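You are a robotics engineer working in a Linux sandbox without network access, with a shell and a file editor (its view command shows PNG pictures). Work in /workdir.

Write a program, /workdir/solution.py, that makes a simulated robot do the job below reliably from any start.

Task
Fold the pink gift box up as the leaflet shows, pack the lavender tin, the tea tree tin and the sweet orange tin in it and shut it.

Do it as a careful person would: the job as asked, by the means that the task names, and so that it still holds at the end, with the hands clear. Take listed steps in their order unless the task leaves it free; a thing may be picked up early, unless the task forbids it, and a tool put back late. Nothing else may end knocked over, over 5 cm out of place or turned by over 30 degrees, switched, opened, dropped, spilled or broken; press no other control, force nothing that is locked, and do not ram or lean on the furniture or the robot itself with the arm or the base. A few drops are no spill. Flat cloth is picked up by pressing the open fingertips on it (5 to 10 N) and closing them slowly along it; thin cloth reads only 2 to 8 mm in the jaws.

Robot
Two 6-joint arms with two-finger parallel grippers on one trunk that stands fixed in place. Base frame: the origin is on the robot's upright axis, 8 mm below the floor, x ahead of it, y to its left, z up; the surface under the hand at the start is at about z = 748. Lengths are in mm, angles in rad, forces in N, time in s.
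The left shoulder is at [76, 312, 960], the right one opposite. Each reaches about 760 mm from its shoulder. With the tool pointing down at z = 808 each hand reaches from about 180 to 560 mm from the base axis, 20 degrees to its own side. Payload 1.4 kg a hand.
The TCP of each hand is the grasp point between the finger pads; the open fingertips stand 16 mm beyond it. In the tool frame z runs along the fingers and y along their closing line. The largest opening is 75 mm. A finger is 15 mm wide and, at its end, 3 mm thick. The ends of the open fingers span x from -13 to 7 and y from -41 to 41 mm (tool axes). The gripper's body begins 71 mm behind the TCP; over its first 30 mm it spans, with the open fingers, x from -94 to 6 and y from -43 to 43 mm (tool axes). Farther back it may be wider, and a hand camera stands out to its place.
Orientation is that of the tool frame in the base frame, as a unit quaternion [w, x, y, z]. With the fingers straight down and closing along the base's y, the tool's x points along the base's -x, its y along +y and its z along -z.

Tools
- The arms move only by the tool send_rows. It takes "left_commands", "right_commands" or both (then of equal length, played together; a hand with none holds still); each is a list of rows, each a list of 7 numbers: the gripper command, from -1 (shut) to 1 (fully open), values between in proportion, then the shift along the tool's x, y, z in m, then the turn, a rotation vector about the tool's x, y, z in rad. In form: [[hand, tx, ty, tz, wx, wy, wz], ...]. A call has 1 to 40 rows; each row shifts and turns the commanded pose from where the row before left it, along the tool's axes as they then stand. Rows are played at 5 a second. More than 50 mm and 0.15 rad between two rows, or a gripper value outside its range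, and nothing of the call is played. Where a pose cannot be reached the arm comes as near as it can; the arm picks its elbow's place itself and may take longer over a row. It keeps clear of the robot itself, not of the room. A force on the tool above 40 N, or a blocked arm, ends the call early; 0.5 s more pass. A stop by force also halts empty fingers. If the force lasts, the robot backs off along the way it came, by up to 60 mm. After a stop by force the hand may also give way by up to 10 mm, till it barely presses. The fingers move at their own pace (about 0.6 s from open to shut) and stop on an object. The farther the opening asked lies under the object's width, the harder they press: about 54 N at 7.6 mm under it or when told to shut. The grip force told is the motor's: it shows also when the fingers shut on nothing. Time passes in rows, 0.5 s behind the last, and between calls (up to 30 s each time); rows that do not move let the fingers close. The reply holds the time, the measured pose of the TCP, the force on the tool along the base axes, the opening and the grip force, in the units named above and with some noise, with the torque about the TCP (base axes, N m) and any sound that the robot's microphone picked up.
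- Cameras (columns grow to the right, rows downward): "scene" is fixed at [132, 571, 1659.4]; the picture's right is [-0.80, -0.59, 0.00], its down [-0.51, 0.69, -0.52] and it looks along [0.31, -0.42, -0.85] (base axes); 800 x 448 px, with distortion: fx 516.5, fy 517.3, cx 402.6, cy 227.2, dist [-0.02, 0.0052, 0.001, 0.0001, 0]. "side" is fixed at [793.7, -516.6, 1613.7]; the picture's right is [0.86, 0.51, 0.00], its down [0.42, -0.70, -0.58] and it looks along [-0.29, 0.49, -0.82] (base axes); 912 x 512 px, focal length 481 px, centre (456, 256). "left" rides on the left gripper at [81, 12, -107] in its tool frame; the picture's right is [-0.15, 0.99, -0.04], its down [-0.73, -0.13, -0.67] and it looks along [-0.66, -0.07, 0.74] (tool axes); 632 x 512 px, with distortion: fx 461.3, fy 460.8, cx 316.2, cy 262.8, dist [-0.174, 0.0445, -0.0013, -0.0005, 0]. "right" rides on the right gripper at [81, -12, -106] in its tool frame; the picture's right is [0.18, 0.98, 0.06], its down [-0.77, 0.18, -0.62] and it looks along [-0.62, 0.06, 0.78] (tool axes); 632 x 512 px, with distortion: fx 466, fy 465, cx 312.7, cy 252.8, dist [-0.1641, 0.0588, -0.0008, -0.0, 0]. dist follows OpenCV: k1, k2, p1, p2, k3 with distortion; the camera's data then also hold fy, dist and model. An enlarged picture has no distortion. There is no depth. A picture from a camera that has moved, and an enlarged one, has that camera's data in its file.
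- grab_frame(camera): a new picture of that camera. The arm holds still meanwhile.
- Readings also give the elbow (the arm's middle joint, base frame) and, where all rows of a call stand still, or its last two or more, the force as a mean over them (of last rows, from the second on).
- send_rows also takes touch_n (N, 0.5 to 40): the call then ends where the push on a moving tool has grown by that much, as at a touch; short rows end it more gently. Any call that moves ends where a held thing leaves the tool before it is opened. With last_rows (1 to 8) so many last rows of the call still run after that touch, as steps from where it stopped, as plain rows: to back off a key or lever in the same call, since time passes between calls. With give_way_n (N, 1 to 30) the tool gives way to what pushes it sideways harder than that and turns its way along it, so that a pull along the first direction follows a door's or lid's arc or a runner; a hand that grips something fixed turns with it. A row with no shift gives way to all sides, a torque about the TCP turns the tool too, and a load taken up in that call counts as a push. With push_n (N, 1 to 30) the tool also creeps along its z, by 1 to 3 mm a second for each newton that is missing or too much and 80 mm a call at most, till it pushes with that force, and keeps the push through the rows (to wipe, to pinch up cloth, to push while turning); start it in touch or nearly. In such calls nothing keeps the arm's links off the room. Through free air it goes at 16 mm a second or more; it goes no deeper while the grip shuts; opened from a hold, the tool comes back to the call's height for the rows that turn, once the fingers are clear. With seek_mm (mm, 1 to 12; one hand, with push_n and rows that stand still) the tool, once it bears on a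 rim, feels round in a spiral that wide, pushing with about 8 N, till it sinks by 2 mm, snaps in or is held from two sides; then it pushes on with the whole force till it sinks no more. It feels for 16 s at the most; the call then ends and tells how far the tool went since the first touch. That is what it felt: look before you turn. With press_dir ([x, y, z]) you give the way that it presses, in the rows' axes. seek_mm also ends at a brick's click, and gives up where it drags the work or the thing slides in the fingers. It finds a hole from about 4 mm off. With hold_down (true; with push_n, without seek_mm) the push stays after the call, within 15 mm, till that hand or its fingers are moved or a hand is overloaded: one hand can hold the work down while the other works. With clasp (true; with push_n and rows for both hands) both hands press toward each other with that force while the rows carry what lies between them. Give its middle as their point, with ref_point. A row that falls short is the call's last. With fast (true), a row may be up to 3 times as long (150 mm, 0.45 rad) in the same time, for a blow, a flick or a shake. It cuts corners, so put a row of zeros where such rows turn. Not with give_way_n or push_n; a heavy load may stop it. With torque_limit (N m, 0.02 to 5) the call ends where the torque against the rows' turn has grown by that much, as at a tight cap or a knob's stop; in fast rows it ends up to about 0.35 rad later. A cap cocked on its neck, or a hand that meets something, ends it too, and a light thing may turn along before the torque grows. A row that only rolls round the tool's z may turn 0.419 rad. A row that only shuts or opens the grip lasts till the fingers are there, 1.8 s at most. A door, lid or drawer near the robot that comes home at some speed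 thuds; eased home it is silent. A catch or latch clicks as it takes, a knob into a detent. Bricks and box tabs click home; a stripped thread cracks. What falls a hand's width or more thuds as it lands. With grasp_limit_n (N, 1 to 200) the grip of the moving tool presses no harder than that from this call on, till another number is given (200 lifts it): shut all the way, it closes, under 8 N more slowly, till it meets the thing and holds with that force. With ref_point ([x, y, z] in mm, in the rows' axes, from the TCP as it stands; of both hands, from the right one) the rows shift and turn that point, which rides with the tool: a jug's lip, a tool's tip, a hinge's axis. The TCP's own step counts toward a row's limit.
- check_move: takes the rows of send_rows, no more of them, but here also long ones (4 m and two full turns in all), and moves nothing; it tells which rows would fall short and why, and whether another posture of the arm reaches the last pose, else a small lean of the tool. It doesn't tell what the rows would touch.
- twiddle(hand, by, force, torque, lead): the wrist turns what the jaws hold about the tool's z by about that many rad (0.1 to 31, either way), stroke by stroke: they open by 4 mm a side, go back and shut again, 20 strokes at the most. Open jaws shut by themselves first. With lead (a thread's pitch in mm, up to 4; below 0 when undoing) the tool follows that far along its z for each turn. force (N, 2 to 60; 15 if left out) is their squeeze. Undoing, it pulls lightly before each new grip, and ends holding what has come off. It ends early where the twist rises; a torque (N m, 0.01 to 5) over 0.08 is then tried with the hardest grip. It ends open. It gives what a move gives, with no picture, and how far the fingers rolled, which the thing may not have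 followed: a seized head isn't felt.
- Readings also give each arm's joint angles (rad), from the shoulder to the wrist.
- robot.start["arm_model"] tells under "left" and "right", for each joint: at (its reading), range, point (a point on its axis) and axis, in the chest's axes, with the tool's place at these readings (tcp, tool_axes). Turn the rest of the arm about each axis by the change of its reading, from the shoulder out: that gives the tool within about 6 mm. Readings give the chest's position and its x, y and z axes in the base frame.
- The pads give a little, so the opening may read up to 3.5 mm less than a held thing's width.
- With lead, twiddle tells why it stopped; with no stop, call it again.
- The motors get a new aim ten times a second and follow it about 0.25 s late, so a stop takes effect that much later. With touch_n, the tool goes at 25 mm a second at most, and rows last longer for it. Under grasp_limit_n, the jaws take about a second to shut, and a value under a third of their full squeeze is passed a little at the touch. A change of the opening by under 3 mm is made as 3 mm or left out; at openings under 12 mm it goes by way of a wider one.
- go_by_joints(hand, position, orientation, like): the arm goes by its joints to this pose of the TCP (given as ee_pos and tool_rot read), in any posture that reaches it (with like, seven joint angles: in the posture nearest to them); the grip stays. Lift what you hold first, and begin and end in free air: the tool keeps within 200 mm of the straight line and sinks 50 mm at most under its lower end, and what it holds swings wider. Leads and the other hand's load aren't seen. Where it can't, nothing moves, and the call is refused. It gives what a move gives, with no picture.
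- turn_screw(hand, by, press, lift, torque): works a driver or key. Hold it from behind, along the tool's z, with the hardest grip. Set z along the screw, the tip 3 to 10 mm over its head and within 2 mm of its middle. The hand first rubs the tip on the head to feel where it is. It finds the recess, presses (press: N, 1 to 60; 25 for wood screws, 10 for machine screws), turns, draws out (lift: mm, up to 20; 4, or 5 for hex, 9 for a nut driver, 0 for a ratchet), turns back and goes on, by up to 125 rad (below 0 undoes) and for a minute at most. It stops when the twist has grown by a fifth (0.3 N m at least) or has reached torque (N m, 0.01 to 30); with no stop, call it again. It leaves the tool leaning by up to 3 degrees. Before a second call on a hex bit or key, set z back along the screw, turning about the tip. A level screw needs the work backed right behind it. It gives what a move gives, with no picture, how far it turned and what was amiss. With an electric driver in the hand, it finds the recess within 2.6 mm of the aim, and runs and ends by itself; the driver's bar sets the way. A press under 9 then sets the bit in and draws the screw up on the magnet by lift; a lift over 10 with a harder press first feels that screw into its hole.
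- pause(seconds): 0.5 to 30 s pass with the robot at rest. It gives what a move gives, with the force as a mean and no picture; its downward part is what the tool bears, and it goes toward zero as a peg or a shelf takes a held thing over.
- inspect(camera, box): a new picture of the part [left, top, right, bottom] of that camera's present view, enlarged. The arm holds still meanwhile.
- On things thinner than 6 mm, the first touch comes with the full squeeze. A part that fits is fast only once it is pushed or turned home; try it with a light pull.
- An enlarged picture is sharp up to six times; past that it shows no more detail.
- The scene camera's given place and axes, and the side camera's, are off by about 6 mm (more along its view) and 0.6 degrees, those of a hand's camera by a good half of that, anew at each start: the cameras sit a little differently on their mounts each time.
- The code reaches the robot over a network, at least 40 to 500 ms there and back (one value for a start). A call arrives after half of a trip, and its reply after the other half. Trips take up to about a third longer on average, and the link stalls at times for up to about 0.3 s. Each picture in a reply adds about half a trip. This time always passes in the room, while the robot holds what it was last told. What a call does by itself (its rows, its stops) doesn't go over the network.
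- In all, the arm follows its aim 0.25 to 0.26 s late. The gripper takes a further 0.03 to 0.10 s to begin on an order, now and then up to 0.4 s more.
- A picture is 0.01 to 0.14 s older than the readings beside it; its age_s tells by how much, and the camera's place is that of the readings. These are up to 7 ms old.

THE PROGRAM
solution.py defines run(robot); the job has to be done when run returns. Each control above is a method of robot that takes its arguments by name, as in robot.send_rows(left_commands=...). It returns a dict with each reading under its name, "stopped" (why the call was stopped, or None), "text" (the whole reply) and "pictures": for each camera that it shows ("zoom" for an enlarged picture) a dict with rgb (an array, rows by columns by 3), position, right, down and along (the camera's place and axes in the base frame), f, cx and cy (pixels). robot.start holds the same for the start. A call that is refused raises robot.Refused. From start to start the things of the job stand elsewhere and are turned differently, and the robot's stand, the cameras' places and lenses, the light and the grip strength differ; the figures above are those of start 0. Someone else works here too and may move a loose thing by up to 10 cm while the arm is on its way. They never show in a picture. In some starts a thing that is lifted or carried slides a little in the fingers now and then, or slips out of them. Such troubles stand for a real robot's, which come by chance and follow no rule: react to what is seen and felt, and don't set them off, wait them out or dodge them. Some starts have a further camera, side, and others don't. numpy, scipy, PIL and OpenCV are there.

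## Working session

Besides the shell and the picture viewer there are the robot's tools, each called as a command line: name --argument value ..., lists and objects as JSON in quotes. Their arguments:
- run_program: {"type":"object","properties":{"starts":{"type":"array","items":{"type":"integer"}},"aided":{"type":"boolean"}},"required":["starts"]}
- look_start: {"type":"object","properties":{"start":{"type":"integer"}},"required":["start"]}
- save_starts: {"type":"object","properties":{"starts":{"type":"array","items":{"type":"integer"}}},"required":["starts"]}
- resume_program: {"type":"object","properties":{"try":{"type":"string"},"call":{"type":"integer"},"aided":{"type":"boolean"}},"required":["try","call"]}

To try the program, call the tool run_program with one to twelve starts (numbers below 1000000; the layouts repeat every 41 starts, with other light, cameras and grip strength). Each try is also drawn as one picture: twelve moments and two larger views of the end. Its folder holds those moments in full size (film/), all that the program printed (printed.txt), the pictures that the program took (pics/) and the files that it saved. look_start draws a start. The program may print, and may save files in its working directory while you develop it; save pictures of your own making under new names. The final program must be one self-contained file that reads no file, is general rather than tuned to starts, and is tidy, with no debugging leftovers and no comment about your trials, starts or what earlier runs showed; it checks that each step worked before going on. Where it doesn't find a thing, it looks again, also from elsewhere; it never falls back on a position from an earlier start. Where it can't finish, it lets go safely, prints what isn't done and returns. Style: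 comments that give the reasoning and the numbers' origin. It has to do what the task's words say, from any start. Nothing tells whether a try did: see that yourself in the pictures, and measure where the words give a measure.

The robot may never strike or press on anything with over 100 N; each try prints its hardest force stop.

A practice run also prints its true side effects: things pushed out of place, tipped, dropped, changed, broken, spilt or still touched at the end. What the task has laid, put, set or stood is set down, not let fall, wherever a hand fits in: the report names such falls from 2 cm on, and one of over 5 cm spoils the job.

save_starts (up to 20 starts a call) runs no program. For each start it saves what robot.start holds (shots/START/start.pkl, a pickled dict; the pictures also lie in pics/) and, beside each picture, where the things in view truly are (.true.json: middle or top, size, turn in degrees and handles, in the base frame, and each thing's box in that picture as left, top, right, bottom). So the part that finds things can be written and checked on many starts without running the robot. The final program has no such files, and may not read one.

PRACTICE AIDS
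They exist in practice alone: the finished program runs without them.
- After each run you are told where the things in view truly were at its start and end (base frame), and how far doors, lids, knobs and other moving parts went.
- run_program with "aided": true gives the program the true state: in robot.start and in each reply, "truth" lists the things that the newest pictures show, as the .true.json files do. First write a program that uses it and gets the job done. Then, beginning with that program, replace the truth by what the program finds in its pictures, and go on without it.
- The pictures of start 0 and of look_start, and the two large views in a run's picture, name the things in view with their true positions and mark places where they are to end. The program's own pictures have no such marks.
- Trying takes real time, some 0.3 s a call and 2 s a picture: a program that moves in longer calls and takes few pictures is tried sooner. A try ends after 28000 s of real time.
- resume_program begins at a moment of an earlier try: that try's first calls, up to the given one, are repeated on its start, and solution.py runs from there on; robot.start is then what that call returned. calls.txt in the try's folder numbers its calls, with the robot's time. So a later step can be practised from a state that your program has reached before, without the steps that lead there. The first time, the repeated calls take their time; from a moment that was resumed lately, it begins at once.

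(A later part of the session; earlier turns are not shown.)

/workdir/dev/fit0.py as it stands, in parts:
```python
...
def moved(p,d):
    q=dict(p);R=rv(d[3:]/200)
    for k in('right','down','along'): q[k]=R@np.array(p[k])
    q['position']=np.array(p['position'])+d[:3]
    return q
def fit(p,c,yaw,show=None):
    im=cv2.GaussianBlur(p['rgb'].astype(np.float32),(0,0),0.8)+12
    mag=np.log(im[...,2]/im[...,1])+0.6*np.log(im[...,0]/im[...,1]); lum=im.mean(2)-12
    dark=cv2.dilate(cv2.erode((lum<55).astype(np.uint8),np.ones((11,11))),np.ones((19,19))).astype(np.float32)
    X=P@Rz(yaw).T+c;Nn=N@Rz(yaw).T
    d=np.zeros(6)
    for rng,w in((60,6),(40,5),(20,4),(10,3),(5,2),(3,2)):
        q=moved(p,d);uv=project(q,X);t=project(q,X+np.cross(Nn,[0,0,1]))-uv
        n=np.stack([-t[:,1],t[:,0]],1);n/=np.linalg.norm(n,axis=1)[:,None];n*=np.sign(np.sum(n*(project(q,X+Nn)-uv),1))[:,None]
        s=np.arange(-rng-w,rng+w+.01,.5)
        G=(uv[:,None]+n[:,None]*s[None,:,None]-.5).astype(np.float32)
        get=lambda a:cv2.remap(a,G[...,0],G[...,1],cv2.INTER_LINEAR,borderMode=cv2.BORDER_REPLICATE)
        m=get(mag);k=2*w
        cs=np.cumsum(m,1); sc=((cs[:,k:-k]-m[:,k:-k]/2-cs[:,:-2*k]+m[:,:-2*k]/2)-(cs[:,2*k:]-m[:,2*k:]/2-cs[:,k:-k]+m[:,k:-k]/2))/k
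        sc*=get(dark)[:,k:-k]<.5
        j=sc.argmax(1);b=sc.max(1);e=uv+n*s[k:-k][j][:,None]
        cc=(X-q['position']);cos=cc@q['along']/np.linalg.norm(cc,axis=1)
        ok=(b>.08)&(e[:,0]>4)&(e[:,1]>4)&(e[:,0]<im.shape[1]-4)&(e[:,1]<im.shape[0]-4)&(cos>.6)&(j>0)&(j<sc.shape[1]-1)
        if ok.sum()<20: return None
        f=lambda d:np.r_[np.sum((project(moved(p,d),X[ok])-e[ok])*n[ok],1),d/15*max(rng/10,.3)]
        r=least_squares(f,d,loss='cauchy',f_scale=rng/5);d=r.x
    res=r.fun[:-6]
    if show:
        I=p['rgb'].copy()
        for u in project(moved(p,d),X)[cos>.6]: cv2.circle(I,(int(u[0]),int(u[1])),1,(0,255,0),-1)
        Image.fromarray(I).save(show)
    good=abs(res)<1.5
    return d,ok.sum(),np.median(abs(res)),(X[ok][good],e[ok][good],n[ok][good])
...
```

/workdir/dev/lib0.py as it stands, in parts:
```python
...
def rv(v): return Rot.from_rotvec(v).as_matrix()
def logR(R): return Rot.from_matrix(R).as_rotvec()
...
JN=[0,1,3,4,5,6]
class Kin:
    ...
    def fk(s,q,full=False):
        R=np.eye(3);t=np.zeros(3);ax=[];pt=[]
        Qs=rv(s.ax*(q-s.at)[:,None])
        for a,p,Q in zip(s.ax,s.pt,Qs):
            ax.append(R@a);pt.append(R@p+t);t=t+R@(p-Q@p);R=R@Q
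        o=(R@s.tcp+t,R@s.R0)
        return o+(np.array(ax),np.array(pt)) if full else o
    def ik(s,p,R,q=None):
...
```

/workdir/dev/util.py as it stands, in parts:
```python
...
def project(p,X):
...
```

run_program --starts '[0,8,11]' --aided true

```text
start 0: the program ran to its end; ended at 173 s after 177 calls; force stops 0; side effects: none; picture: runs/005_start0/film.png
truly, at the start (base frame, mm): pink gift box middle [417.0, -132.0, 750.0], turned -137.0 degrees; lavender tin middle [503.0, 106.0, 762.0], turned -173.0 degrees; pink gift box inside top [418.0, -133.0, 751.0], turned -137.0 degrees; tea tree tin middle [528.0, 195.0, 762.0], turned -112.0 degrees; sweet orange tin middle [489.0, 283.0, 762.0], turned -107.0 degrees; pink gift box right front ear middle [269.0, -150.0, 750.0], turned to -0.0 degrees (shut 90.0, open 0.0); pink gift box front wall middle [358.0, -69.0, 750.0], turned to -0.0 degrees (shut 90.0, open 0.0); pink gift box wall top middle [340.0, -49.0, 750.0], turned to -0.0 degrees (shut 90.0, open 0.0); pink gift box right side middle [328.0, -214.0, 750.0], turned to 0.0 degrees (shut 90.0, open 0.0); pink gift box inner wall middle [321.0, -30.0, 750.0], turned to -0.0 degrees (shut 90.0, open 0.0); pink gift box right back ear middle [387.0, -276.0, 750.0], turned to 0.0 degrees (shut 90.0, open 0.0); pink gift box back wall middle [475.0, -195.0, 750.0], turned to -0.0 degrees (shut 90.0, open 0.0); pink gift box left front ear middle [445.0, 14.0, 750.0], turned to -0.0 degrees (shut 90.0, open 0.0); pink gift box left side middle [505.0, -50.0, 750.0], turned to 0.0 degrees (shut 90.0, open 0.0); pink gift box left back ear middle [563.0, -112.0, 750.0], turned to 0.0 degrees (shut 90.0, open 0.0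); pink gift box right lid wing middle [452.0, -330.0, 750.0], turned to 0.0 degrees (shut 90.0, open 0.0)
truly, at the end (base frame, mm): pink gift box middle [417.0, -132.0, 750.0], turned -137.0 degrees; lavender tin middle [503.0, 106.0, 762.0], turned -173.0 degrees; pink gift box inside top [418.0, -133.0, 751.0], turned -137.0 degrees; tea tree tin middle [528.0, 195.0, 762.0], turned -112.0 degrees; sweet orange tin middle [489.0, 283.0, 762.0], turned -107.0 degrees; pink gift box right back ear middle [387.0, -276.0, 750.0], turned to 0.0 degrees (shut 90.0, open 0.0); pink gift box right lid wing middle [452.0, -330.0, 750.0], turned to 0.0 degrees (shut 90.0, open 0.0); pink gift box right side middle [328.0, -214.0, 750.0], turned to 0.0 degrees (shut 90.0, open 0.0); pink gift box right front ear middle [269.0, -150.0, 750.0], turned to -0.0 degrees (shut 90.0, open 0.0); pink gift box back wall middle [475.0, -195.0, 750.0], turned to -0.0 degrees (shut 90.0, open 0.0); pink gift box lid middle [530.0, -254.0, 750.0], turned to -0.0 degrees (shut 90.0, open 0.0); pink gift box lid flap middle [582.0, -309.0, 750.0], turned to 0.0 degrees (shut 90.0, open 0.0); tin tray middle [515.0, 210.0, 754.0], turned -174.0 degrees; pink gift box front wall middle [358.0, -69.0, 750.0], turned to -0.0 degrees (shut 90.0, open 0.0); pink gift box wall top middle [340.0, -49.0, 750.0], turned to -0.0 degrees (shut 90.0, open 0.0)
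truly, parts that move: pink gift box right front ear turns from 90 (shut) to 0 (open) degrees: -0 at the start, -0 to -0 on the way, -0 at the end; pink gift box front wall turns from 90 (shut) to 0 (open) degrees: -0 at the start, -0 to -0 on the way, -0 at the end; pink gift box wall top turns from 90 (shut) to 0 (open) degrees: -0 at the start, -0 to -0 on the way, -0 at the end; pink gift box right side turns from 90 (shut) to 0 (open) degrees: 0 at the start, 0 to 0 on the way, 0 at the end; pink gift box inner wall turns from 90 (shut) to 0 (open) degrees: -0 at the start, -0 to -0 on the way, -0 at the end; pink gift box right back ear turns from 90 (shut) to 0 (open) degrees: 0 at the start, 0 to 0 on the way, 0 at the end; pink gift box back wall turns from 90 (shut) to 0 (open) degrees: -0 at the start, -0 to -0 on the way, -0 at the end; pink gift box left front ear turns from 90 (shut) to 0 (open) degrees: -0 at the start, -0 to -0 on the way, -0 at the end
 13.] None
left 11 (array([ 2.7, -6.5, 11.5]), array([-1.2, -0.3, -0.2])) [ -0.  -5. -34.  21.  -6.  -1.] None
left 12 (array([ 0.7, -1.8,  7. ]), array([-0.9, -0.1,  0.2])) [ -0. -10.  -3.   3.  -4.   5.] None
left 13 (array([ 0.4,  0.1, -4.2]), array([ 1.1,  0.2, -0.2])) [  3.  17. -15.  13.  10.  -9.] None
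left 14 (array([1.4, 0.7, 3.4]), array([-0.6, -0.4, -0.2])) [ -4. -12.  12. -12.  -6.  -8.] None
left 15 (array([-0.4,  0.3, -6.3]), array([1.1, 0.4, 0.4])) [  3.  21. -14.  10.  12.   9.] None
left 16 (array([-1.2, -1.2,  4.7]), array([-0.3, -0.5, -0.6])) [  4. -14.   6.  -4.  -1.  -7.] None
left 17 (array([ 1.2, -1.7,  4.1]), array([ 0.1, -0.6,  0.8])) [  4. -12.   2.  -1.  15.  14.] None
left 18 (array([ 0.1,  0.2, -7. ]), array([ 1.2, -0.2, -0.3])) [  3.  16.  -8.   8.  14. -11.] None
left 19 (array([0.7, 1.3, 6.2]), array([-0.6, -0.8, -0.3])) [ -1. -23.  26. -18.  -1.  -8.] None
left 20 (array([-0.7, -0.3, -6.9]), array([0.6, 0.9, 0.4])) [  1.  20. -13.  12.  -2.  10.] None
left 21 (array([ 1.2, -1.9,  4.9]), array([-0.1, -1. ,  0.4])) [  3. -13.   2.  -4.  12.  10.] None
left 22 (array([ 0.4,  2.5, -6.8]), array([0.4, 0.8, 0.7])) [-7. 16. -2.  0. -9.  6.] None
left hand would fall short: row 4, 5, 7 (row 4: joint 4 at its end (1 is at the shoulder); short by 7.0 mm and 0.087 rad; another posture of the arm reaches the last pose)
left 23 (array([ 2.3, -1. ,  8.5]), array([-0.3, -1.5,  0.5])) [  4. -25.  17. -20.  14.   8.] None
left 24 (array([ 3.2, -2.6,  9. ]), array([-0.9, -0.7, -0. ])) [ -1. -12.  -7.  -1.   1.  -2.] None
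left hand would fall short: row 5, 6, 7, 8, 9, 10, 11, 12, 13, 14, 15, 16, 17, 18, 19, 20, 21, 22, 23 (row 5: joint 6 at its end (1 is at the shoulder); short by 1.0 mm and 0.105 rad; another posture of the arm reaches the last pose)
left 25 (array([ 0.2, -0.4, -7.1]), array([0.7, 0.9, 0.5])) [ -4.  29. -24.  17.  -8.   6.] None
left 26 (array([ 0.8, -2.2, -5.9]), array([ 1.1, -0. ,  0.5])) [  4.  28. -22.  15.  15.   6.] None
left hand would fall short: row 11, 12, 13 (row 11: the arm can't take that pose from this posture; short by 4.0 mm and 0.052 rad; another posture of the arm reaches the last pose)
left 27 (array([-1.2, -1.5,  4.8]), array([ 0.2, -0.9, -0.2])) [ 8. -7. -3.  5. 18. -2.] None
left 28 (array([-1. ,  0.9, -6.4]), array([ 1.6, -0. , -0.6])) [  6.  19. -11.  14.  18. -11.] None
jump (array([ 3.7,  1.4, -1.4]), array([ 0. , -0.5,  0.3])) 172.7 None

start 8: the program ran to its end; ended at 188 s after 174 calls; force stops 0; side effects: none; picture: runs/005_start8/film.png
truly, at the start (base frame, mm): pink gift box middle [405.0, -35.0, 744.0], turned 163.0 degrees; lavender tin middle [367.0, 343.0, 756.0], turned 120.0 degrees; pink gift box inside top [405.0, -37.0, 745.0], turned 163.0 degrees; tea tree tin middle [438.0, 311.0, 756.0], turned 38.0 degrees; sweet orange tin middle [294.0, 413.0, 756.0], turned -165.0 degrees; pink gift box right side middle [290.0, 0.0, 744.0], turned to 0.0 degrees (shut 90.0, open 0.0); pink gift box right front ear middle [316.0, 84.0, 744.0], turned to -0.0 degrees (shut 90.0, open 0.0); pink gift box right back ear middle [265.0, -81.0, 744.0], turned to 0.0 degrees (shut 90.0, open 0.0); tin tray middle [385.0, 348.0, 748.0], turned -132.0 degrees; pink gift box front wall middle [431.0, 47.0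, 744.0], turned to -0.0 degrees (shut 90.0, open 0.0); pink gift box wall top middle [439.0, 73.0, 744.0], turned to -0.0 degrees (shut 90.0, open 0.0); pink gift box back wall middle [380.0, -117.0, 744.0], turned to -0.0 degrees (shut 90.0, open 0.0); pink gift box inner wall middle [447.0, 98.0, 744.0], turned to -0.0 degrees (shut 90.0, open 0.0); pink gift box right lid wing middle [251.0, -164.0, 744.0], turned to 0.0 degrees (shut 90.0, open 0.0); pink gift box lid middle [356.0, -194.0, 744.0], turned to -0.0 degrees (shut 90.0, open 0.0); pink gift box left side middle [520.0, -71.0, 744.0], turned to 0.0 degrees (shut 90.0, open 0.0)
truly, at the end (base frame, mm): pink gift box middle [405.0, -35.0, 744.0], turned 163.0 degrees; lavender tin middle [367.0, 343.0, 756.0], turned 120.0 degrees; pink gift box inside top [405.0, -37.0, 745.0], turned 163.0 degrees; tea tree tin middle [438.0, 311.0, 756.0], turned 38.0 degrees; sweet orange tin middle [294.0, 413.0, 756.0], turned -165.0 degrees; tin tray middle [385.0, 348.0, 748.0], turned -132.0 degrees; pink gift box lid flap middle [333.0, -267.0, 744.0], turned to 0.0 degrees (shut 90.0, open 0.0); pink gift box lid middle [356.0, -194.0, 744.0], turned to -0.0 degrees (shut 90.0, open 0.0); pink gift box right lid wing middle [251.0, -164.0, 744.0], turned to 0.0 degrees (shut 90.0, open 0.0); pink gift box left lid wing middle [460.0, -229.0, 744.0], turned to 0.0 degrees (shut 90.0, open 0.0); pink gift box back wall middle [380.0, -117.0, 744.0], turned to -0.0 degrees (shut 90.0, open 0.0); pink gift box right back ear middle [265.0, -81.0, 744.0], turned to 0.0 degrees (shut 90.0, open 0.0); pink gift box right front ear middle [316.0, 84.0, 744.0], turned to -0.0 degrees (shut 90.0, open 0.0); pink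 gift box left back ear middle [495.0, -152.0, 744.0], turned to 0.0 degrees (shut 90.0, open 0.0)
truly, parts that move: pink gift box right side turns from 90 (shut) to 0 (open) degrees: 0 at the start, 0 to 0 on the way, 0 at the end; pink gift box right front ear turns from 90 (shut) to 0 (open) degrees: -0 at the start, -0 to -0 on the way, -0 at the end; pink gift box right back ear turns from 90 (shut) to 0 (open) degrees: 0 at the start, 0 to 0 on the way, 0 at the end; pink gift box front wall turns from 90 (shut) to 0 (open) degrees: -0 at the start, -0 to -0 on the way, -0 at the end; pink gift box wall top turns from 90 (shut) to 0 (open) degrees: -0 at the start, -0 to -0 on the way, -0 at the end; pink gift box back wall turns from 90 (shut) to 0 (open) degrees: -0 at the start, -0 to -0 on the way, -0 at the end; pink gift box inner wall turns from 90 (shut) to 0 (open) degrees: -0 at the start, -0 to -0 on the way, -0 at the end; pink gift box right lid wing turns from 90 (shut) to 0 (open) degrees: 0 at the start, 0 to 0 on the way, 0 at the end
4, -1.6,  0.6]), array([-1. ,  0.5,  0.5])) [ -7.  -2. -10.   6. -14.  10.] None
left 7 (array([-1.2, -0.1, -5.2]), array([0.9, 0.5, 0.1])) [ 5. 14. -9. 13.  9.  1.] None
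left 8 (array([1.7, 2.5, 2.1]), array([-0.3, -0.3,  0.9])) [ -7. -14.  15. -12.   0.   9.] None
left 9 (array([-0.8, -3.6,  8.1]), array([-1. , -0.5, -0.9])) [  3. -12.  -3.   2. -12.  -9.] None
left 10 (array([-1. ,  1.6, -7.9]), array([0.2, 1. , 0.5])) [ -4.   9.  12.  -9. -11.   8.] None
left 11 (array([-3.1,  1.8, -7.3]), array([ 0.9,  0.5, -0.2])) [ 5. 13.  5. -0.  7. -1.] None
left 12 (array([ 0.4,  2.4, -7. ]), array([0.6, 0.5, 1. ])) [-1. 20. -6.  3. 10. 13.] None
left 13 (array([ 2., -1.,  7.]), array([-0.3, -1.4, -0.6])) [  3. -17.  -2.   1.   9. -10.] None
left 14 (array([-0.2,  1.1, -6.8]), array([0.1, 1.3, 0.6])) [ -7.  19. -12.   9. -16.   9.] None
left 15 (array([ 2.8,  2.7, -8.5]), array([ 1.2,  0.1, -0.1])) [-5. 20. -3.  2.  8. -9.] None
left 16 (array([-2. ,  0.2, -5.8]), array([0.5, 0.4, 0.1])) [ 3. 11.  7. -6.  2.  4.] None
left 17 (array([ 1.7,  4.3, -5. ]), array([1.1, 0.2, 0.1])) [-5. 17. -6. 10. 10. -5.] None
left 18 (array([-1.9, -0.1, -3.2]), array([1. , 0.3, 0.6])) [ 8.  1.  6. -3. 17. 15.] None
left 19 (array([-0.3,  0.5, -5.6]), array([0.2, 1. , 0.5])) [-3. 16. -7.  5. -4. 11.] None
left 20 (array([-1.2,  0.8,  2. ]), array([ 0.2, -0.9, -0.6])) [  5. -17.  19. -10.  11.  -5.] None
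left 21 (array([-0.1, -0.8, -3. ]), array([0.2, 0.6, 0.1])) [ -0.  15. -12.   8.  -5.   1.] None
left 22 (array([-2.1, -3.2, -5.6]), array([-0.1,  0.8, -0. ])) [  5.  16. -13.   7.  -7.  11.] None
left hand would fall short: row 10, 11, 12, 13, 14 (row 10: the arm can't take that pose from this posture; short by 7.0 mm and 0.122 rad; another posture of the arm reaches the last pose)
left 23 (array([ 0.2, -2.2, -4.3]), array([ 0.8, -0.2, -0.4])) [  9.  20. -10.  -4.  11.  -5.] None
left 24 (array([-0.5,  3. ,  3.4]), array([-0.6,  0.1,  0.4])) [ -4. -19.  18. -10.  -6.   7.] None
left 25 (array([-1.8,  0.3, -1.4]), array([ 0.5, -0. ,  0. ])) [ 6. -0.  6. -3. 10.  2.] None
left 26 (array([-0.3,  2.4,  1.4]), array([-0.6, -0.5, -0.1])) [ -3. -17.  25. -23.  -4.  -5.] None
left 27 (array([-0.5, -0.5, -2.2]), array([0.3, 0.3, 0.3])) [ 4. 11. -3. -2.  5.  8.] None
left 28 (array([-2.7, -0.5,  1.8]), array([-0.7, -0.5, -0.5])) [  3. -14.  19. -18.  -6.  -4.] None
jump (array([-1.2,  0.4, -5.1]), array([0.3, 0.9, 0.2])) 187.8 None

start 11: the program ran to its end; ended at 224 s after 174 calls; force stops 0; side effects: none; picture: runs/005_start11/film.png
truly, at the start (base frame, mm): pink gift box middle [414.0, -34.0, 733.0], turned -159.0 degrees; lavender tin middle [468.0, 307.0, 745.0], turned 25.0 degrees; pink gift box inside top [415.0, -36.0, 734.0], turned -159.0 degrees; tea tree tin middle [520.0, 363.0, 745.0], turned 12.0 degrees; sweet orange tin middle [376.0, 289.0, 745.0], turned 144.0 degrees; pink gift box right front ear middle [270.0, 4.0, 733.0], turned to -0.0 degrees (shut 90.0, open 0.0); pink gift box right side middle [301.0, -78.0, 733.0], turned to -0.0 degrees (shut 90.0, open 0.0); pink gift box front wall middle [383.0, 46.0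, 733.0], turned to -0.0 degrees (shut 90.0, open 0.0); pink gift box wall top middle [373.0, 71.0, 733.0], turned to -0.0 degrees (shut 90.0, open 0.0); pink gift box inner wall middle [363.0, 97.0, 733.0], turned to -0.0 degrees (shut 90.0, open 0.0); pink gift box right back ear middle [332.0, -157.0, 733.0], turned to 0.0 degrees (shut 90.0, open 0.0); pink gift box back wall middle [445.0, -114.0, 733.0], turned to -0.0 degrees (shut 90.0, open 0.0); pink gift box right lid wing middle [373.0, -231.0, 733.0], turned to 0.0 degrees (shut 90.0, open 0.0); pink gift box left front ear middle [495.0, 91.0, 733.0], turned to -0.0 degrees (shut 90.0, open 0.0); pink gift box left side middle [527.0, 10.0, 733.0], turned to 0.0 degrees (shut 90.0, open 0.0); pink gift box lid middle [474.0, -189.0, 733.0], turned to -0.0 degrees (shut 90.0, open 0.0)
truly, at the end (base frame, mm): pink gift box middle [414.0, -34.0, 733.0], turned -159.0 degrees; lavender tin middle [468.0, 307.0, 745.0], turned 25.0 degrees; pink gift box inside top [415.0, -36.0, 734.0], turned -159.0 degrees; tea tree tin middle [520.0, 363.0, 745.0], turned 12.0 degrees; sweet orange tin middle [376.0, 289.0, 745.0], turned 144.0 degrees; tin tray middle [452.0, 327.0, 737.0], turned 131.0 degrees; pink gift box right lid wing middle [373.0, -231.0, 733.0], turned to 0.0 degrees (shut 90.0, open 0.0); pink gift box right back ear middle [332.0, -157.0, 733.0], turned to 0.0 degrees (shut 90.0, open 0.0); pink gift box lid flap middle [502.0, -260.0, 733.0], turned to 0.0 degrees (shut 90.0, open 0.0); pink gift box lid middle [474.0, -189.0, 733.0], turned to -0.0 degrees (shut 90.0, open 0.0); pink gift box inner wall middle [363.0, 97.0, 733.0], turned to -0.0 degrees (shut 90.0, open 0.0); pink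 gift box right side middle [301.0, -78.0, 733.0], turned to -0.0 degrees (shut 90.0, open 0.0); pink gift box back wall middle [445.0, -114.0, 733.0], turned to -0.0 degrees (shut 90.0, open 0.0); pink gift box wall top middle [373.0, 71.0, 733.0], turned to -0.0 degrees (shut 90.0, open 0.0)
truly, parts that move: pink gift box right front ear turns from 90 (shut) to 0 (open) degrees: -0 at the start, -0 to -0 on the way, -0 at the end; pink gift box right side turns from 90 (shut) to 0 (open) degrees: -0 at the start, -0 to -0 on the way, -0 at the end; pink gift box front wall turns from 90 (shut) to 0 (open) degrees: -0 at the start, -0 to -0 on the way, -0 at the end; pink gift box wall top turns from 90 (shut) to 0 (open) degrees: -0 at the start, -0 to -0 on the way, -0 at the end; pink gift box inner wall turns from 90 (shut) to 0 (open) degrees: -0 at the start, -0 to -0 on the way, -0 at the end; pink gift box right back ear turns from 90 (shut) to 0 (open) degrees: 0 at the start, 0 to 0 on the way, 0 at the end; pink gift box back wall turns from 90 (shut) to 0 (open) degrees: -0 at the start, -0 to -0 on the way, -0 at the end; pink gift box right lid wing turns from 90 (shut) to 0 (open) degrees: 0 at the start, 0 to 0 on the way, 0 at the end
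-3. -8. 10. -9.  9.] None
left 7 (array([-1.2,  0.9, -6.8]), array([ 1.3,  0.5, -0.4])) [  3.  19. -11.  16.   6. -11.] None
left 8 (array([1. , 2.4, 2.3]), array([-0.2, -0.2,  0.5])) [ -6. -12.  11.  -4.  -0.   1.] None
left 9 (array([ 1.3, -2.2,  8.5]), array([-0.8, -0.8, -0.7])) [ -0. -15.  -4.   3. -10.  -9.] None
left 10 (array([-0.9,  2.1, -6.9]), array([0.2, 1.1, 0.4])) [ -5.   8.  10.  -4. -12.   4.] None
left 11 (array([-0.8,  1.6, -7. ]), array([ 0.9,  0.3, -0.7])) [  1.  18.  -4.   2.   6. -14.] None
left 12 (array([ 1. ,  2.4, -7.1]), array([0.4, 0.6, 0.4])) [-4. 18. -3. -1.  0.  4.] None
left 13 (array([ 4. , -0.4,  5.8]), array([-0.4, -1.4, -1. ])) [  1.  -8. -18.  11.   9. -18.] None
left 14 (array([-0.8,  1.7, -6.9]), array([0.1, 1.2, 0.3])) [ -6.  14.  -3.   4. -13.   4.] None
left 15 (array([ 2.1,  4.2, -7.4]), array([ 1. ,  0.4, -0.4])) [ -7.  10.   9.  -4.   1. -15.] None
left 16 (array([ 0.9,  0.2, -3.4]), array([0.5, 0.6, 0.1])) [ -2.  19. -15.  12.  -2.   1.] None
left 17 (array([ 1.3,  3.9, -5.7]), array([ 0.7,  0.5, -0.4])) [ -7.  16.  -4.   4.   1. -15.] None
left 18 (array([ 1.7,  1.3, -3.1]), array([0.7, 0.5, 0.4])) [ -1.  16. -12.   9.   9.   5.] None
left 19 (array([ 0.7,  2.4, -6.1]), array([0.3, 1.1, 0.3])) [-9. 14. -3.  5. -8.  3.] None
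left 20 (array([1.5, 0.6, 2. ]), array([ 0. , -0.8, -0.7])) [  3. -10.   6.  -8.   9. -10.] None
left 21 (array([ 0.1,  1.9, -4.2]), array([ 0.2,  0.6, -0.8])) [ -6.  14.  -6.   8. -11. -17.] None
left 22 (array([-2.8, -1.6, -5.4]), array([-0.1,  0.9, -0.2])) [  4.  11.  -4.   7. -11.   8.] None
left hand would fall short: row 9, 10, 11, 12, 13, 14 (row 9: the arm can't take that pose from this posture; short by 4.0 mm and 0.07 rad; another posture of the arm reaches the last pose)
left 23 (array([ 0. ,  0.5, -4.2]), array([ 0.8,  0.2, -0.7])) [  1.  13.  -4.   3.  -2. -16.] None
left 24 (array([0.1, 1.8, 4.5]), array([-0.9, -0.1,  0.5])) [ -3. -16.  15.  -8.  -3.  10.] None
left 25 (array([ 1.8,  0.5, -3.2]), array([ 0.5,  0.3, -0.4])) [ -4.  16. -12.   8.  -2. -12.] None
left 26 (array([-0.1,  2.3,  2.5]), array([-0.4, -0.4, -0.6])) [ -5. -15.  16.  -9.  -6. -13.] None
left 27 (array([-0.3,  0.3, -2.8]), array([ 0.7,  0.4, -0.1])) [ 2. 12. -8.  9.  3. -1.] None
left 28 (array([-1.9,  0.7,  1.7]), array([-0.2, -0.1, -1. ])) [ -1. -10.   9.  -5.  -8. -16.] None
jump (array([-1. , -0.8, -4.6]), array([-0.1,  0.9,  0.3])) 224.1 None
```

```bash
cd /workdir && sed -i 's/j=sc.argmax(1);b=sc.max(1);e=uv+n\*s\[k:-k\]\[j\]\[:,None\]/j=sc.argmax(1);b=sc.max(1);jj=np.clip(j,1,sc.shape[1]-2);ii=np.arange(len(j));a0,a2=sc[ii,jj-1],sc[ii,jj+1];sub=np.clip((a2-a0)\/(2*(2*b-a0-a2)+1e-9),-1,1)*.5;e=uv+n*(s[k:-k][j]+sub)[:,None]/' dev/fit0.py && cat > dev/cal1.py <<'EOF'
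import sys; sys.path.insert(0,'/workdir/dev')
from fit0 import *
from lib0 import Kin,JN
np.set_printoptions(precision=1,suppress=True,linewidth=200)
for s in (0,8,11):
    st,log=pickle.load(open(f'runs/005_start{s}/log.pkl','rb'));out=[]
    b=[t for t in st['truth'] if t['name']=='pink gift box'][0]
    for hh in('right','left'):
        K=Kin(st,hh);E=[];S=[];prev=None
        for h,pc,Rc,r,g in log:
            if h!=hh: continue
            q=K.ik(pc,Rc);qr=np.array(r[h+'_joint angles'])[JN]
            if prev is not None:
                w=logR(Rc.T@prev[1]);q0=K.ik(pc+(prev[0]-pc)*.1,Rc@rv(w*.1),q);S.append(q-q0);E.append(qr-q)
            r['dir']=S[-1] if S else np.zeros(6)
            prev=(pc,Rc)
        E=np.array(E)*1000;S=np.array(S)
        print(s,hh,[ (round(E[S[:,j]>.008,j].mean()),round(E[S[:,j]>.008,j].std()),round(E[S[:,j]<-.008,j].mean()),round(E[S[:,j]<-.008,j].std())) for j in range(6)])
    for i,(h,pc,Rc,r,g) in enumerate(log):
        p=g['pictures'][h]
        o=fit(p,np.array(b['centre'])+[0,0,1.3],np.radians(b['yaw']),f'pics/f{s}_{i}.png' if i<2 else None)
        if o is None: continue
        out.append((h,r,{k:v for k,v in p.items() if k!='rgb'},o))
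    pickle.dump((st,out),open(f'pics/fit{s}.pkl','wb'))
    print([round(o[3][2],2) for o in out])
W=Image.new('RGB',(632*3,512))
for k,s in enumerate((0,8,11)): W.paste(Image.open(f'pics/f{s}_1.png'),(632*k,0))
W.save('pics/w.png')
EOF
python3 dev/cal1.py | sed 's/np.float64//g'
```

```text
0 right [(-3, 4, 4, 1), (-12, 6, 15, 6), (-10, 3, 10, 10), (-4, 8, 13, 6), (-12, 3, 7, 3), (-5, 3, 8, 3)]
0 left [(-2, 3, 5, 1), (-16, 8, 20, 5), (-14, 9, 12, 12), (-7, 8, 12, 5), (-4, 3, 14, 3), (-7, 3, 9, 3)]
[(0.15), (0.12), (0.13), (0.15), (0.18), (0.18), (0.15), (0.15), (0.11), (0.12), (0.13), (0.12), (0.14), (0.12), (0.12), (0.14), (0.23), (0.11), (0.17), (0.19), (0.13), (0.16), (0.14), (0.18), (0.11), (0.14), (0.14), (0.12), (0.1), (0.11), (0.12), (0.13), (0.19), (0.14), (0.15), (0.16), (0.16), (0.15), (0.12), (0.13), (0.24), (0.13), (0.13), (0.15), (0.17), (0.15), (0.15), (0.14), (0.19), (0.17), (0.19), (0.14), (0.11), (0.14), (0.14), (0.12)]
8 right [(-6, 2, 3, 3), (-11, 4, 18, 5), (-13, 6, 8, 7), (-4, 5, 10, 5), (-12, 2, 8, 3), (-8, 3, 8, 4)]
8 left [(-4, 2, 4, 2), (-15, 5, 15, 5), (-3, 7, 19, 4), (-14, 5, 3, 6), (-9, 4, 10, 3), (-4, 4, 9, 3)]
[(0.09), (0.1), (0.1), (0.12), (0.08), (0.09), (0.06), (0.13), (0.09), (0.1), (0.09), (0.09), (0.09), (0.08), (0.11), (0.14), (0.15), (0.08), (0.08), (0.08), (0.13), (0.11), (0.13), (0.09), (0.07), (0.09), (0.1), (0.11), (0.14), (0.14), (0.11), (0.11), (0.09), (0.11), (0.09), (0.15), (0.1), (0.11), (0.13), (0.1), (0.15), (0.15), (0.08), (0.1), (0.12), (0.16), (0.1), (0.14), (0.1), (0.12), (0.14), (0.12), (0.15), (0.12), (0.13), (0.12)]
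11 right [(-5, 1, -1, 2), (-13, 5, 13, 4), (-5, 4, 12, 5), (-7, 4, 8, 3), (-12, 2, 4, 3), (-9, 3, 7, 1)]
11 left [(-6, 1, 0, 2), (-12, 5, 15, 4), (-6, 7, 12, 8), (-7, 7, 5, 6), (-10, 2, 4, 4), (-13, 3, 5, 4)]
[(0.13), (0.12), (0.12), (0.17), (0.12), (0.13), (0.17), (0.19), (0.15), (0.16), (0.14), (0.17), (0.14), (0.13), (0.14), (0.16), (0.21), (0.15), (0.17), (0.18), (0.16), (0.17), (0.15), (0.15), (0.16), (0.24), (0.16), (0.16), (0.17), (0.14), (0.1), (0.16), (0.14), (0.16), (0.09), (0.14), (0.12), (0.15), (0.11), (0.14), (0.15), (0.13), (0.13), (0.16), (0.13), (0.13), (0.13), (0.23), (0.13), (0.36), (0.15), (0.12), (0.13), (0.12), (0.2), (0.1)]
```

View /workdir/pics/w.png

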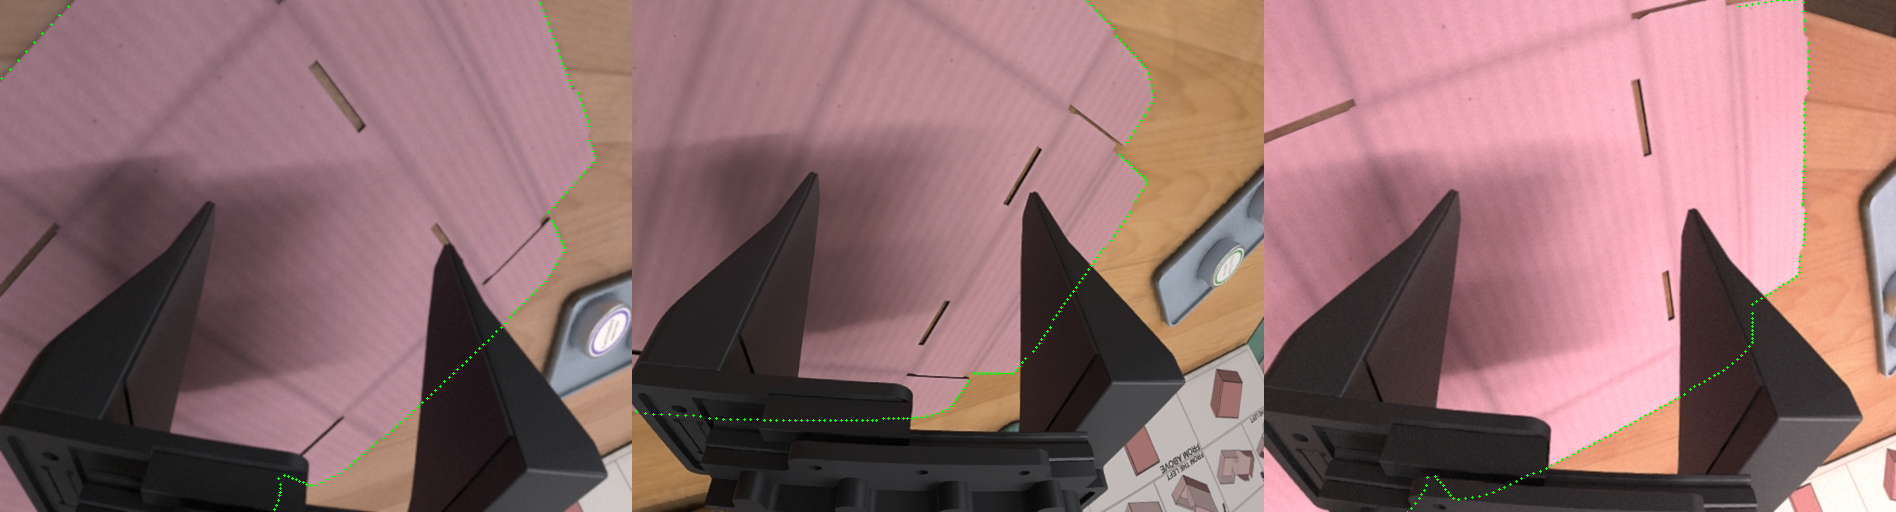

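```bash
cd /workdir && cat > dev/cal2.py <<'EOF'
import sys; sys.path.insert(0,'/workdir/dev')
from fit0 import *
from lib0 import Kin,JN
from scipy.optimize import minimize
from scipy.linalg import block_diag
np.set_printoptions(precision=2,suppress=True,linewidth=200)
sets=[]
for s in (0,8,11):
    st,out=pickle.load(open(f'pics/fit{s}.pkl','rb'))
    for hh in('right','left'):
        K=Kin(st,hh);Y=[];C=[];F={}
        for h,r,p,o in out:
            if h!=hh or o[1]<60: continue
            d=o[0];X,e,n=o[3];tcp=np.array(r[h+'_ee_pos']);q=np.array(r[h+'_joint angles'])[JN]
            t,R,ax,pt=K.fk(q,True);lever=tcp-p['position']
            def conv(y): return np.r_[y[:3]+lever-rv(y[3:]/200)@lever,y[3:]]
            y=np.r_[rv(d[3:]/200)@lever-lever+d[:3],d[3:]]
            f=lambda y:np.sum((project(moved(p,conv(y)),X)-e)*n,1)
            Jm=np.array([(f(y+.01*v)-f(y))/.01 for v in np.eye(6)]).T
            C.append(np.linalg.inv(Jm.T@Jm/.7**2+1e-4*np.eye(6)));Y.append(y)
            Jq=np.c_[np.cross(ax,t-pt),200*ax].T*np.pi/180
            pts=[(2,(pt[1]+pt[2])/2,1.47),(3,(pt[2]+pt[3])/2,.98),(4,(pt[3]+pt[4])/2,.46),(5,pt[5],.4),(6,t+R@[-35,0,-110],.6)]
            tau=np.array([sum(m*9.81e-3*ax[k]@np.cross(c-pt[k],[0,0,-1]) for n_,c,m in pts if n_>k) for k in range(6)])
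            B=block_diag(R,R*200*np.pi/180);I=block_diag(np.eye(3),np.eye(3)*200*np.pi/180)
            ft={'off':Jq,'camt':B[:,:3],'camr':B[:,3:],'baset':I[:,:3],'baser':I[:,3:],'flex123':(Jq*tau)[:,1:3],'flex45':(Jq*tau)[:,3:5],
               'dir1':(Jq*np.tanh(r['dir']/.005))[:,:1],'dir23':(Jq*np.tanh(r['dir']/.005))[:,1:3],'dir456':(Jq*np.tanh(r['dir']/.005))[:,3:],'gsign':(Jq*np.tanh(tau/.05))[:,3:],'scale':Jq*(q-K.at),'quad':Jq*(q-K.at)**2,
               'link':np.r_[np.array([(b-a)/np.linalg.norm(b-a) for a,b in((pt[1],pt[2]),(pt[2],pt[3]))]).T,np.zeros((3,2))]}
            for k,v in ft.items(): F.setdefault(k,[]).append(v)
            for k in range(6): F.setdefault(f'n{k+1}',[]).append(Jq[:,k:k+1])
            F.setdefault('nw',[]).append(np.eye(6))
        F={k:(block_diag(*v) if k[0]=='n' else np.vstack(v)) for k,v in F.items()}
        sets.append((np.concatenate(Y),block_diag(*C),F,{k:v@v.T for k,v in F.items()}))
keys=list(sets[0][2])
def nll(x):
    v=0;g=np.zeros(len(x))
    for Y,C,F,G in sets:
        S=C+sum(np.exp(2*a)*G[k] for a,k in zip(x,keys));Si=np.linalg.inv(S);al=Si@Y
        v+=.5*Y@al+.5*np.linalg.slogdet(S)[1];W=Si-np.outer(al,al)
        g+=[np.exp(2*a)*np.sum(W*G[k]) for a,k in zip(x,keys)]
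    return v,g
r=minimize(nll,np.full(len(keys),-1.),jac=True,method='L-BFGS-B',bounds=[(-7,4)]*len(keys))
print({k:round(float(np.exp(a)),3) for k,a in zip(keys,r.x)})
for Y,C,F,G in sets:
    S=C+sum(np.exp(2*a)*G[k] for a,k in zip(r.x,keys));Si=np.linalg.inv(S);al=Si@Y
    print('mean',Y.reshape(-1,6).mean(0),'sd',Y.reshape(-1,6).std(0))
    print('  ',*[f'{k} {np.exp(2*a)*F[k].T@al}' for a,k in zip(r.x,keys) if k[0]!='n' and a>-4])
    loo=np.array([np.linalg.solve(Si[i:i+6,i:i+6],al[i:i+6]) for i in range(0,len(Y),6)]);print('   loo',np.median(abs(loo),0)*1.48)
EOF
python3 dev/cal2.py
```

```text
{'off': 1.319, 'camt': 3.247, 'camr': 0.258, 'baset': 6.702, 'baser': 0.507, 'flex123': 0.001, 'flex45': 0.89, 'dir1': 0.145, 'dir23': 0.008, 'dir456': 0.042, 'gsign': 0.058, 'scale': 0.023, 'quad': 0.001, 'link': 1.425, 'n1': 0.072, 'n2': 0.804, 'n3': 0.288, 'n4': 1.403, 'n5': 0.001, 'n6': 0.001, 'nw': 0.309}
mean [ 0.09 -9.3  -1.78 -7.69 13.75  5.41] sd [5.43 6.7  5.72 4.64 1.82 1.13]
   off [-0.    0.4   0.19  4.22  0.29 -1.8 ] camt [ 7.1  -2.41  0.26] camr [-0.33  0.37 -0.06] baset [21.43  2.74  1.28] baser [ 0.06 -0.92 -0.09] flex45 [0.53 0.49] dir1 [-0.16] dir456 [-0.   -0.04 -0.03] gsign [0.01 0.09 0.02] scale [-0.   -0.   -0.   -0.   -0.   -0.02] link [-0.47 -1.25]
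   loo [1.21 1.11 1.05 0.73 1.1  0.52]
mean [-2.75  2.08  1.37  1.74 -1.53  3.55] sd [1.42 2.36 1.01 1.07 1.03 0.75]
   off [ 0.09  0.34  0.31 -0.52  0.71  1.1 ] camt [ 1.81 -1.24 -5.18] camr [ 0.38  0.04 -0.04] baset [-0.39 -1.14  1.28] baser [ 0.35 -0.6  -0.07] flex45 [0.03 0.61] dir1 [-0.16] dir456 [-0.   -0.06 -0.03] gsign [-0.    0.03 -0.01] scale [ 0.  0. -0. -0. -0. -0.] link [-0.42 -0.56]
   loo [0.75 0.64 1.04 0.34 0.32 0.29]
mean [ 0.73  2.67  2.05 -2.18 -5.16  3.83] sd [5.42 2.7  5.02 3.25 1.11 2.08]
   off [ 0.4  -0.47  0.14 -0.5   1.53 -0.72] camt [-0.05 -1.99 -0.49] camr [-0.16  0.48 -0.02] baset [-3.54  3.43 -1.69] baser [ 0.23 -0.35  0.11] flex45 [0.3  1.25] dir1 [-0.16] dir456 [ 0.   -0.04 -0.01] gsign [ 0.    0.06 -0.02] scale [ 0.  0.  0. -0. -0.  0.] link [2.13 0.25]
   loo [1.46 1.07 1.37 0.37 0.42 0.4 ]
mean [-2.58 -7.48  2.5  -4.71 -9.47 -8.54] sd [2.74 4.01 3.79 2.37 3.71 0.93]
   off [-0.44 -0.07  0.18 -2.35 -1.1  -2.82] camt [-3.99  1.18  1.64] camr [0.07 0.25 0.1 ] baset [-11.44  -1.44   1.68] baser [ 0.19 -1.04  0.03] flex45 [0.03 0.9 ] dir1 [-0.13] dir456 [-0.   -0.03 -0.04] gsign [-0.    0.04  0.02] scale [-0.    0.   -0.   -0.   -0.   -0.01] link [ 0.04 -0.76]
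   loo [1.15 1.13 1.09 0.46 0.58 0.37]
mean [ 0.22 -2.51 -2.   -0.67  3.06 -7.02] sd [2.65 2.42 2.45 1.3  1.95 1.22]
   off [-0.35  0.33  0.12  1.17 -0.77  1.94] camt [-2.71  0.99  0.02] camr [ 0.01 -0.04  0.07] baset [ 5.82 -0.5   0.81] baser [-0.22 -1.07  0.15] flex45 [0.43 0.81] dir1 [-0.11] dir456 [-0.   -0.01 -0.05] gsign [ 0.01  0.03 -0.02] scale [ 0.01 -0.   -0.   -0.   -0.   -0.02] link [-0.25 -0.7 ]
   loo [0.76 1.06 1.31 0.4  0.56 0.51]
mean [ 5.73  3.35 -8.46  6.68  1.65 -9.4 ] sd [ 6.12  4.67 13.14  7.72  4.16  2.69]
   off [-0.07 -0.6   0.59  1.09 -0.67 -3.01] camt [-2.4   3.16  6.99] camr [0.21 0.02 0.1 ] baset [ 9.26 -0.91 -2.96] baser [ 0.36 -0.41  0.1 ] flex45 [1.28 0.55] dir1 [-0.13] dir456 [-0.01 -0.02 -0.05] gsign [0.   0.02 0.01] scale [ 0. -0. -0. -0. -0. -0.] link [-0.84 -1.28]
   loo [1.8  1.79 2.3  0.96 0.79 0.6 ]
```

```bash
cd /workdir && python3 - <<'EOF'
s=open('dev/cal2.py').read()
a,b=s.split("keys=list(sets[0][2])")
mid='''keys=list(sets[0][2])
pr={'off':1.5,'camt':3,'camr':.3,'baset':7,'baser':.5,'flex45':.9,'dir1':.15,'link':1.5,'nw':.5}
new=[]
for Y,C,F,G in sets:
    idx=np.arange(len(Y))
    while 1:
        S=(C+sum(a*a*G[k] for k,a in pr.items()))[np.ix_(idx,idx)];Si=np.linalg.inv(S);al=Si@Y[idx]
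        chi=np.array([al[i:i+6]@np.linalg.solve(Si[i:i+6,i:i+6],al[i:i+6]) for i in range(0,len(idx),6)])
        if chi.max()<30: break
        i=chi.argmax()*6;print('drop',idx[i]//6,chi.max().round(),np.linalg.solve(Si[i:i+6,i:i+6],al[i:i+6]));idx=np.delete(idx,range(i,i+6))
    new.append((Y[idx],C[np.ix_(idx,idx)],{k:v[idx] for k,v in F.items()},{k:v[np.ix_(idx,idx)] for k,v in G.items()}))
sets=new
'''
open('dev/cal2.py','w').write(a+mid+b)
EOF
python3 dev/cal2.py
```

```text
drop 2 1201.0 [ 26.59   8.81 -25.68  14.25   3.98   9.27]
drop 21 7527.0 [-31.02  10.51  70.27  31.76  16.68  14.16]
{'off': 1.33, 'camt': 3.347, 'camr': 0.257, 'baset': 6.551, 'baser': 0.421, 'flex123': 0.024, 'flex45': 0.385, 'dir1': 0.146, 'dir23': 0.017, 'dir456': 0.034, 'gsign': 0.103, 'scale': 0.001, 'quad': 0.016, 'link': 1.039, 'n1': 0.073, 'n2': 0.078, 'n3': 0.001, 'n4': 0.019, 'n5': 0.031, 'n6': 0.001, 'nw': 0.206}
mean [ 0.09 -9.3  -1.78 -7.69 13.75  5.41] sd [5.43 6.7  5.72 4.64 1.82 1.13]
   off [-0.14  0.16  0.23  4.16  0.32 -1.74] camt [ 7.13 -2.67 -0.87] camr [-0.35  0.34 -0.05] baset [21.44  3.74 -0.08] baser [-0.03 -0.61  0.16] flex123 [0.01 0.  ] flex45 [ 0.57 -0.26] dir1 [-0.16] dir456 [-0.03 -0.02 -0.03] gsign [0.1  0.14 0.07] link [-1.3  -1.78]
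   loo [0.7  0.51 0.93 0.68 0.59 0.53]
mean [-2.75  2.08  1.37  1.74 -1.53  3.55] sd [1.42 2.36 1.01 1.07 1.03 0.75]
   off [ 0.16  0.08  0.31 -0.87  0.68  1.04] camt [ 1.74 -1.38 -4.63] camr [ 0.39  0.03 -0.03] baset [-0.34  0.14  1.74] baser [ 0.46 -0.5   0.05] flex123 [0.02 0.  ] flex45 [0.25 0.24] dir1 [-0.16] dir456 [-0.01 -0.06 -0.02] gsign [ 0.01  0.06 -0.01] link [-0.54 -0.31]
   loo [0.72 0.55 0.84 0.27 0.25 0.27]
mean [-0.24  2.32  2.89 -2.68 -5.31  3.54] sd [1.96 2.06 2.53 2.01 0.81 1.46]
   off [ 0.65 -0.33  0.21 -1.28  1.44 -0.48] camt [ 0.15 -1.24 -1.8 ] camr [-0.18  0.49 -0.01] baset [-2.81  1.    1.94] baser [-0.02 -0.24  0.08] flex123 [0.03 0.  ] flex45 [0.4  0.33] dir1 [-0.15] dir456 [-0.03 -0.02 -0.03] gsign [ 0.13  0.13 -0.05] link [-0.3   0.09]
   loo [0.8  0.81 0.61 0.44 0.52 0.45]
mean [-2.58 -7.48  2.5  -4.71 -9.47 -8.54] sd [2.74 4.01 3.79 2.37 3.71 0.93]
   off [-0.61 -0.02  0.23 -3.11 -0.97 -2.87] camt [-3.94  1.08  1.6 ] camr [0.1  0.24 0.1 ] baset [-12.91  -2.28   3.  ] baser [ 0.2  -0.85 -0.13] flex123 [ 0.03 -0.  ] flex45 [0.31 0.47] dir1 [-0.14] dir456 [-0.03 -0.03 -0.03] gsign [-0.01  0.1   0.  ] link [ 0.47 -1.62]
   loo [0.82 0.8  1.12 0.28 0.34 0.35]
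mean [ 0.22 -2.51 -2.   -0.67  3.06 -7.02] sd [2.65 2.42 2.45 1.3  1.95 1.22]
   off [-0.31  0.26  0.06  0.86 -0.74  2.01] camt [-2.57  1.24 -0.5 ] camr [-0.05 -0.05  0.07] baset [ 5.02 -1.49  0.24] baser [-0.43 -0.74  0.2 ] flex123 [0. 0.] flex45 [ 0.32 -0.19] dir1 [-0.12] dir456 [-0.04  0.01 -0.04] gsign [ 0.15  0.12 -0.09] link [-0.84 -0.48]
   loo [0.96 1.03 1.03 0.42 0.66 0.47]
mean [  6.75   3.14 -10.97   5.35   0.98  -9.89] sd [3.16 4.62 1.64 3.59 2.37 0.86]
   off [-0.22  0.06  0.47  0.64 -0.88 -3.01] camt [-2.42  3.23  8.12] camr [0.17 0.05 0.1 ] baset [ 7.84 -0.13  0.98] baser [ 0.36 -0.67 -0.06] flex123 [0.03 0.  ] flex45 [0.27 0.31] dir1 [-0.13] dir456 [-0.01 -0.02 -0.03] gsign [ 0.09  0.1  -0.  ] link [-0.25 -1.01]
   loo [0.57 0.95 0.85 0.25 0.43 0.36]
```

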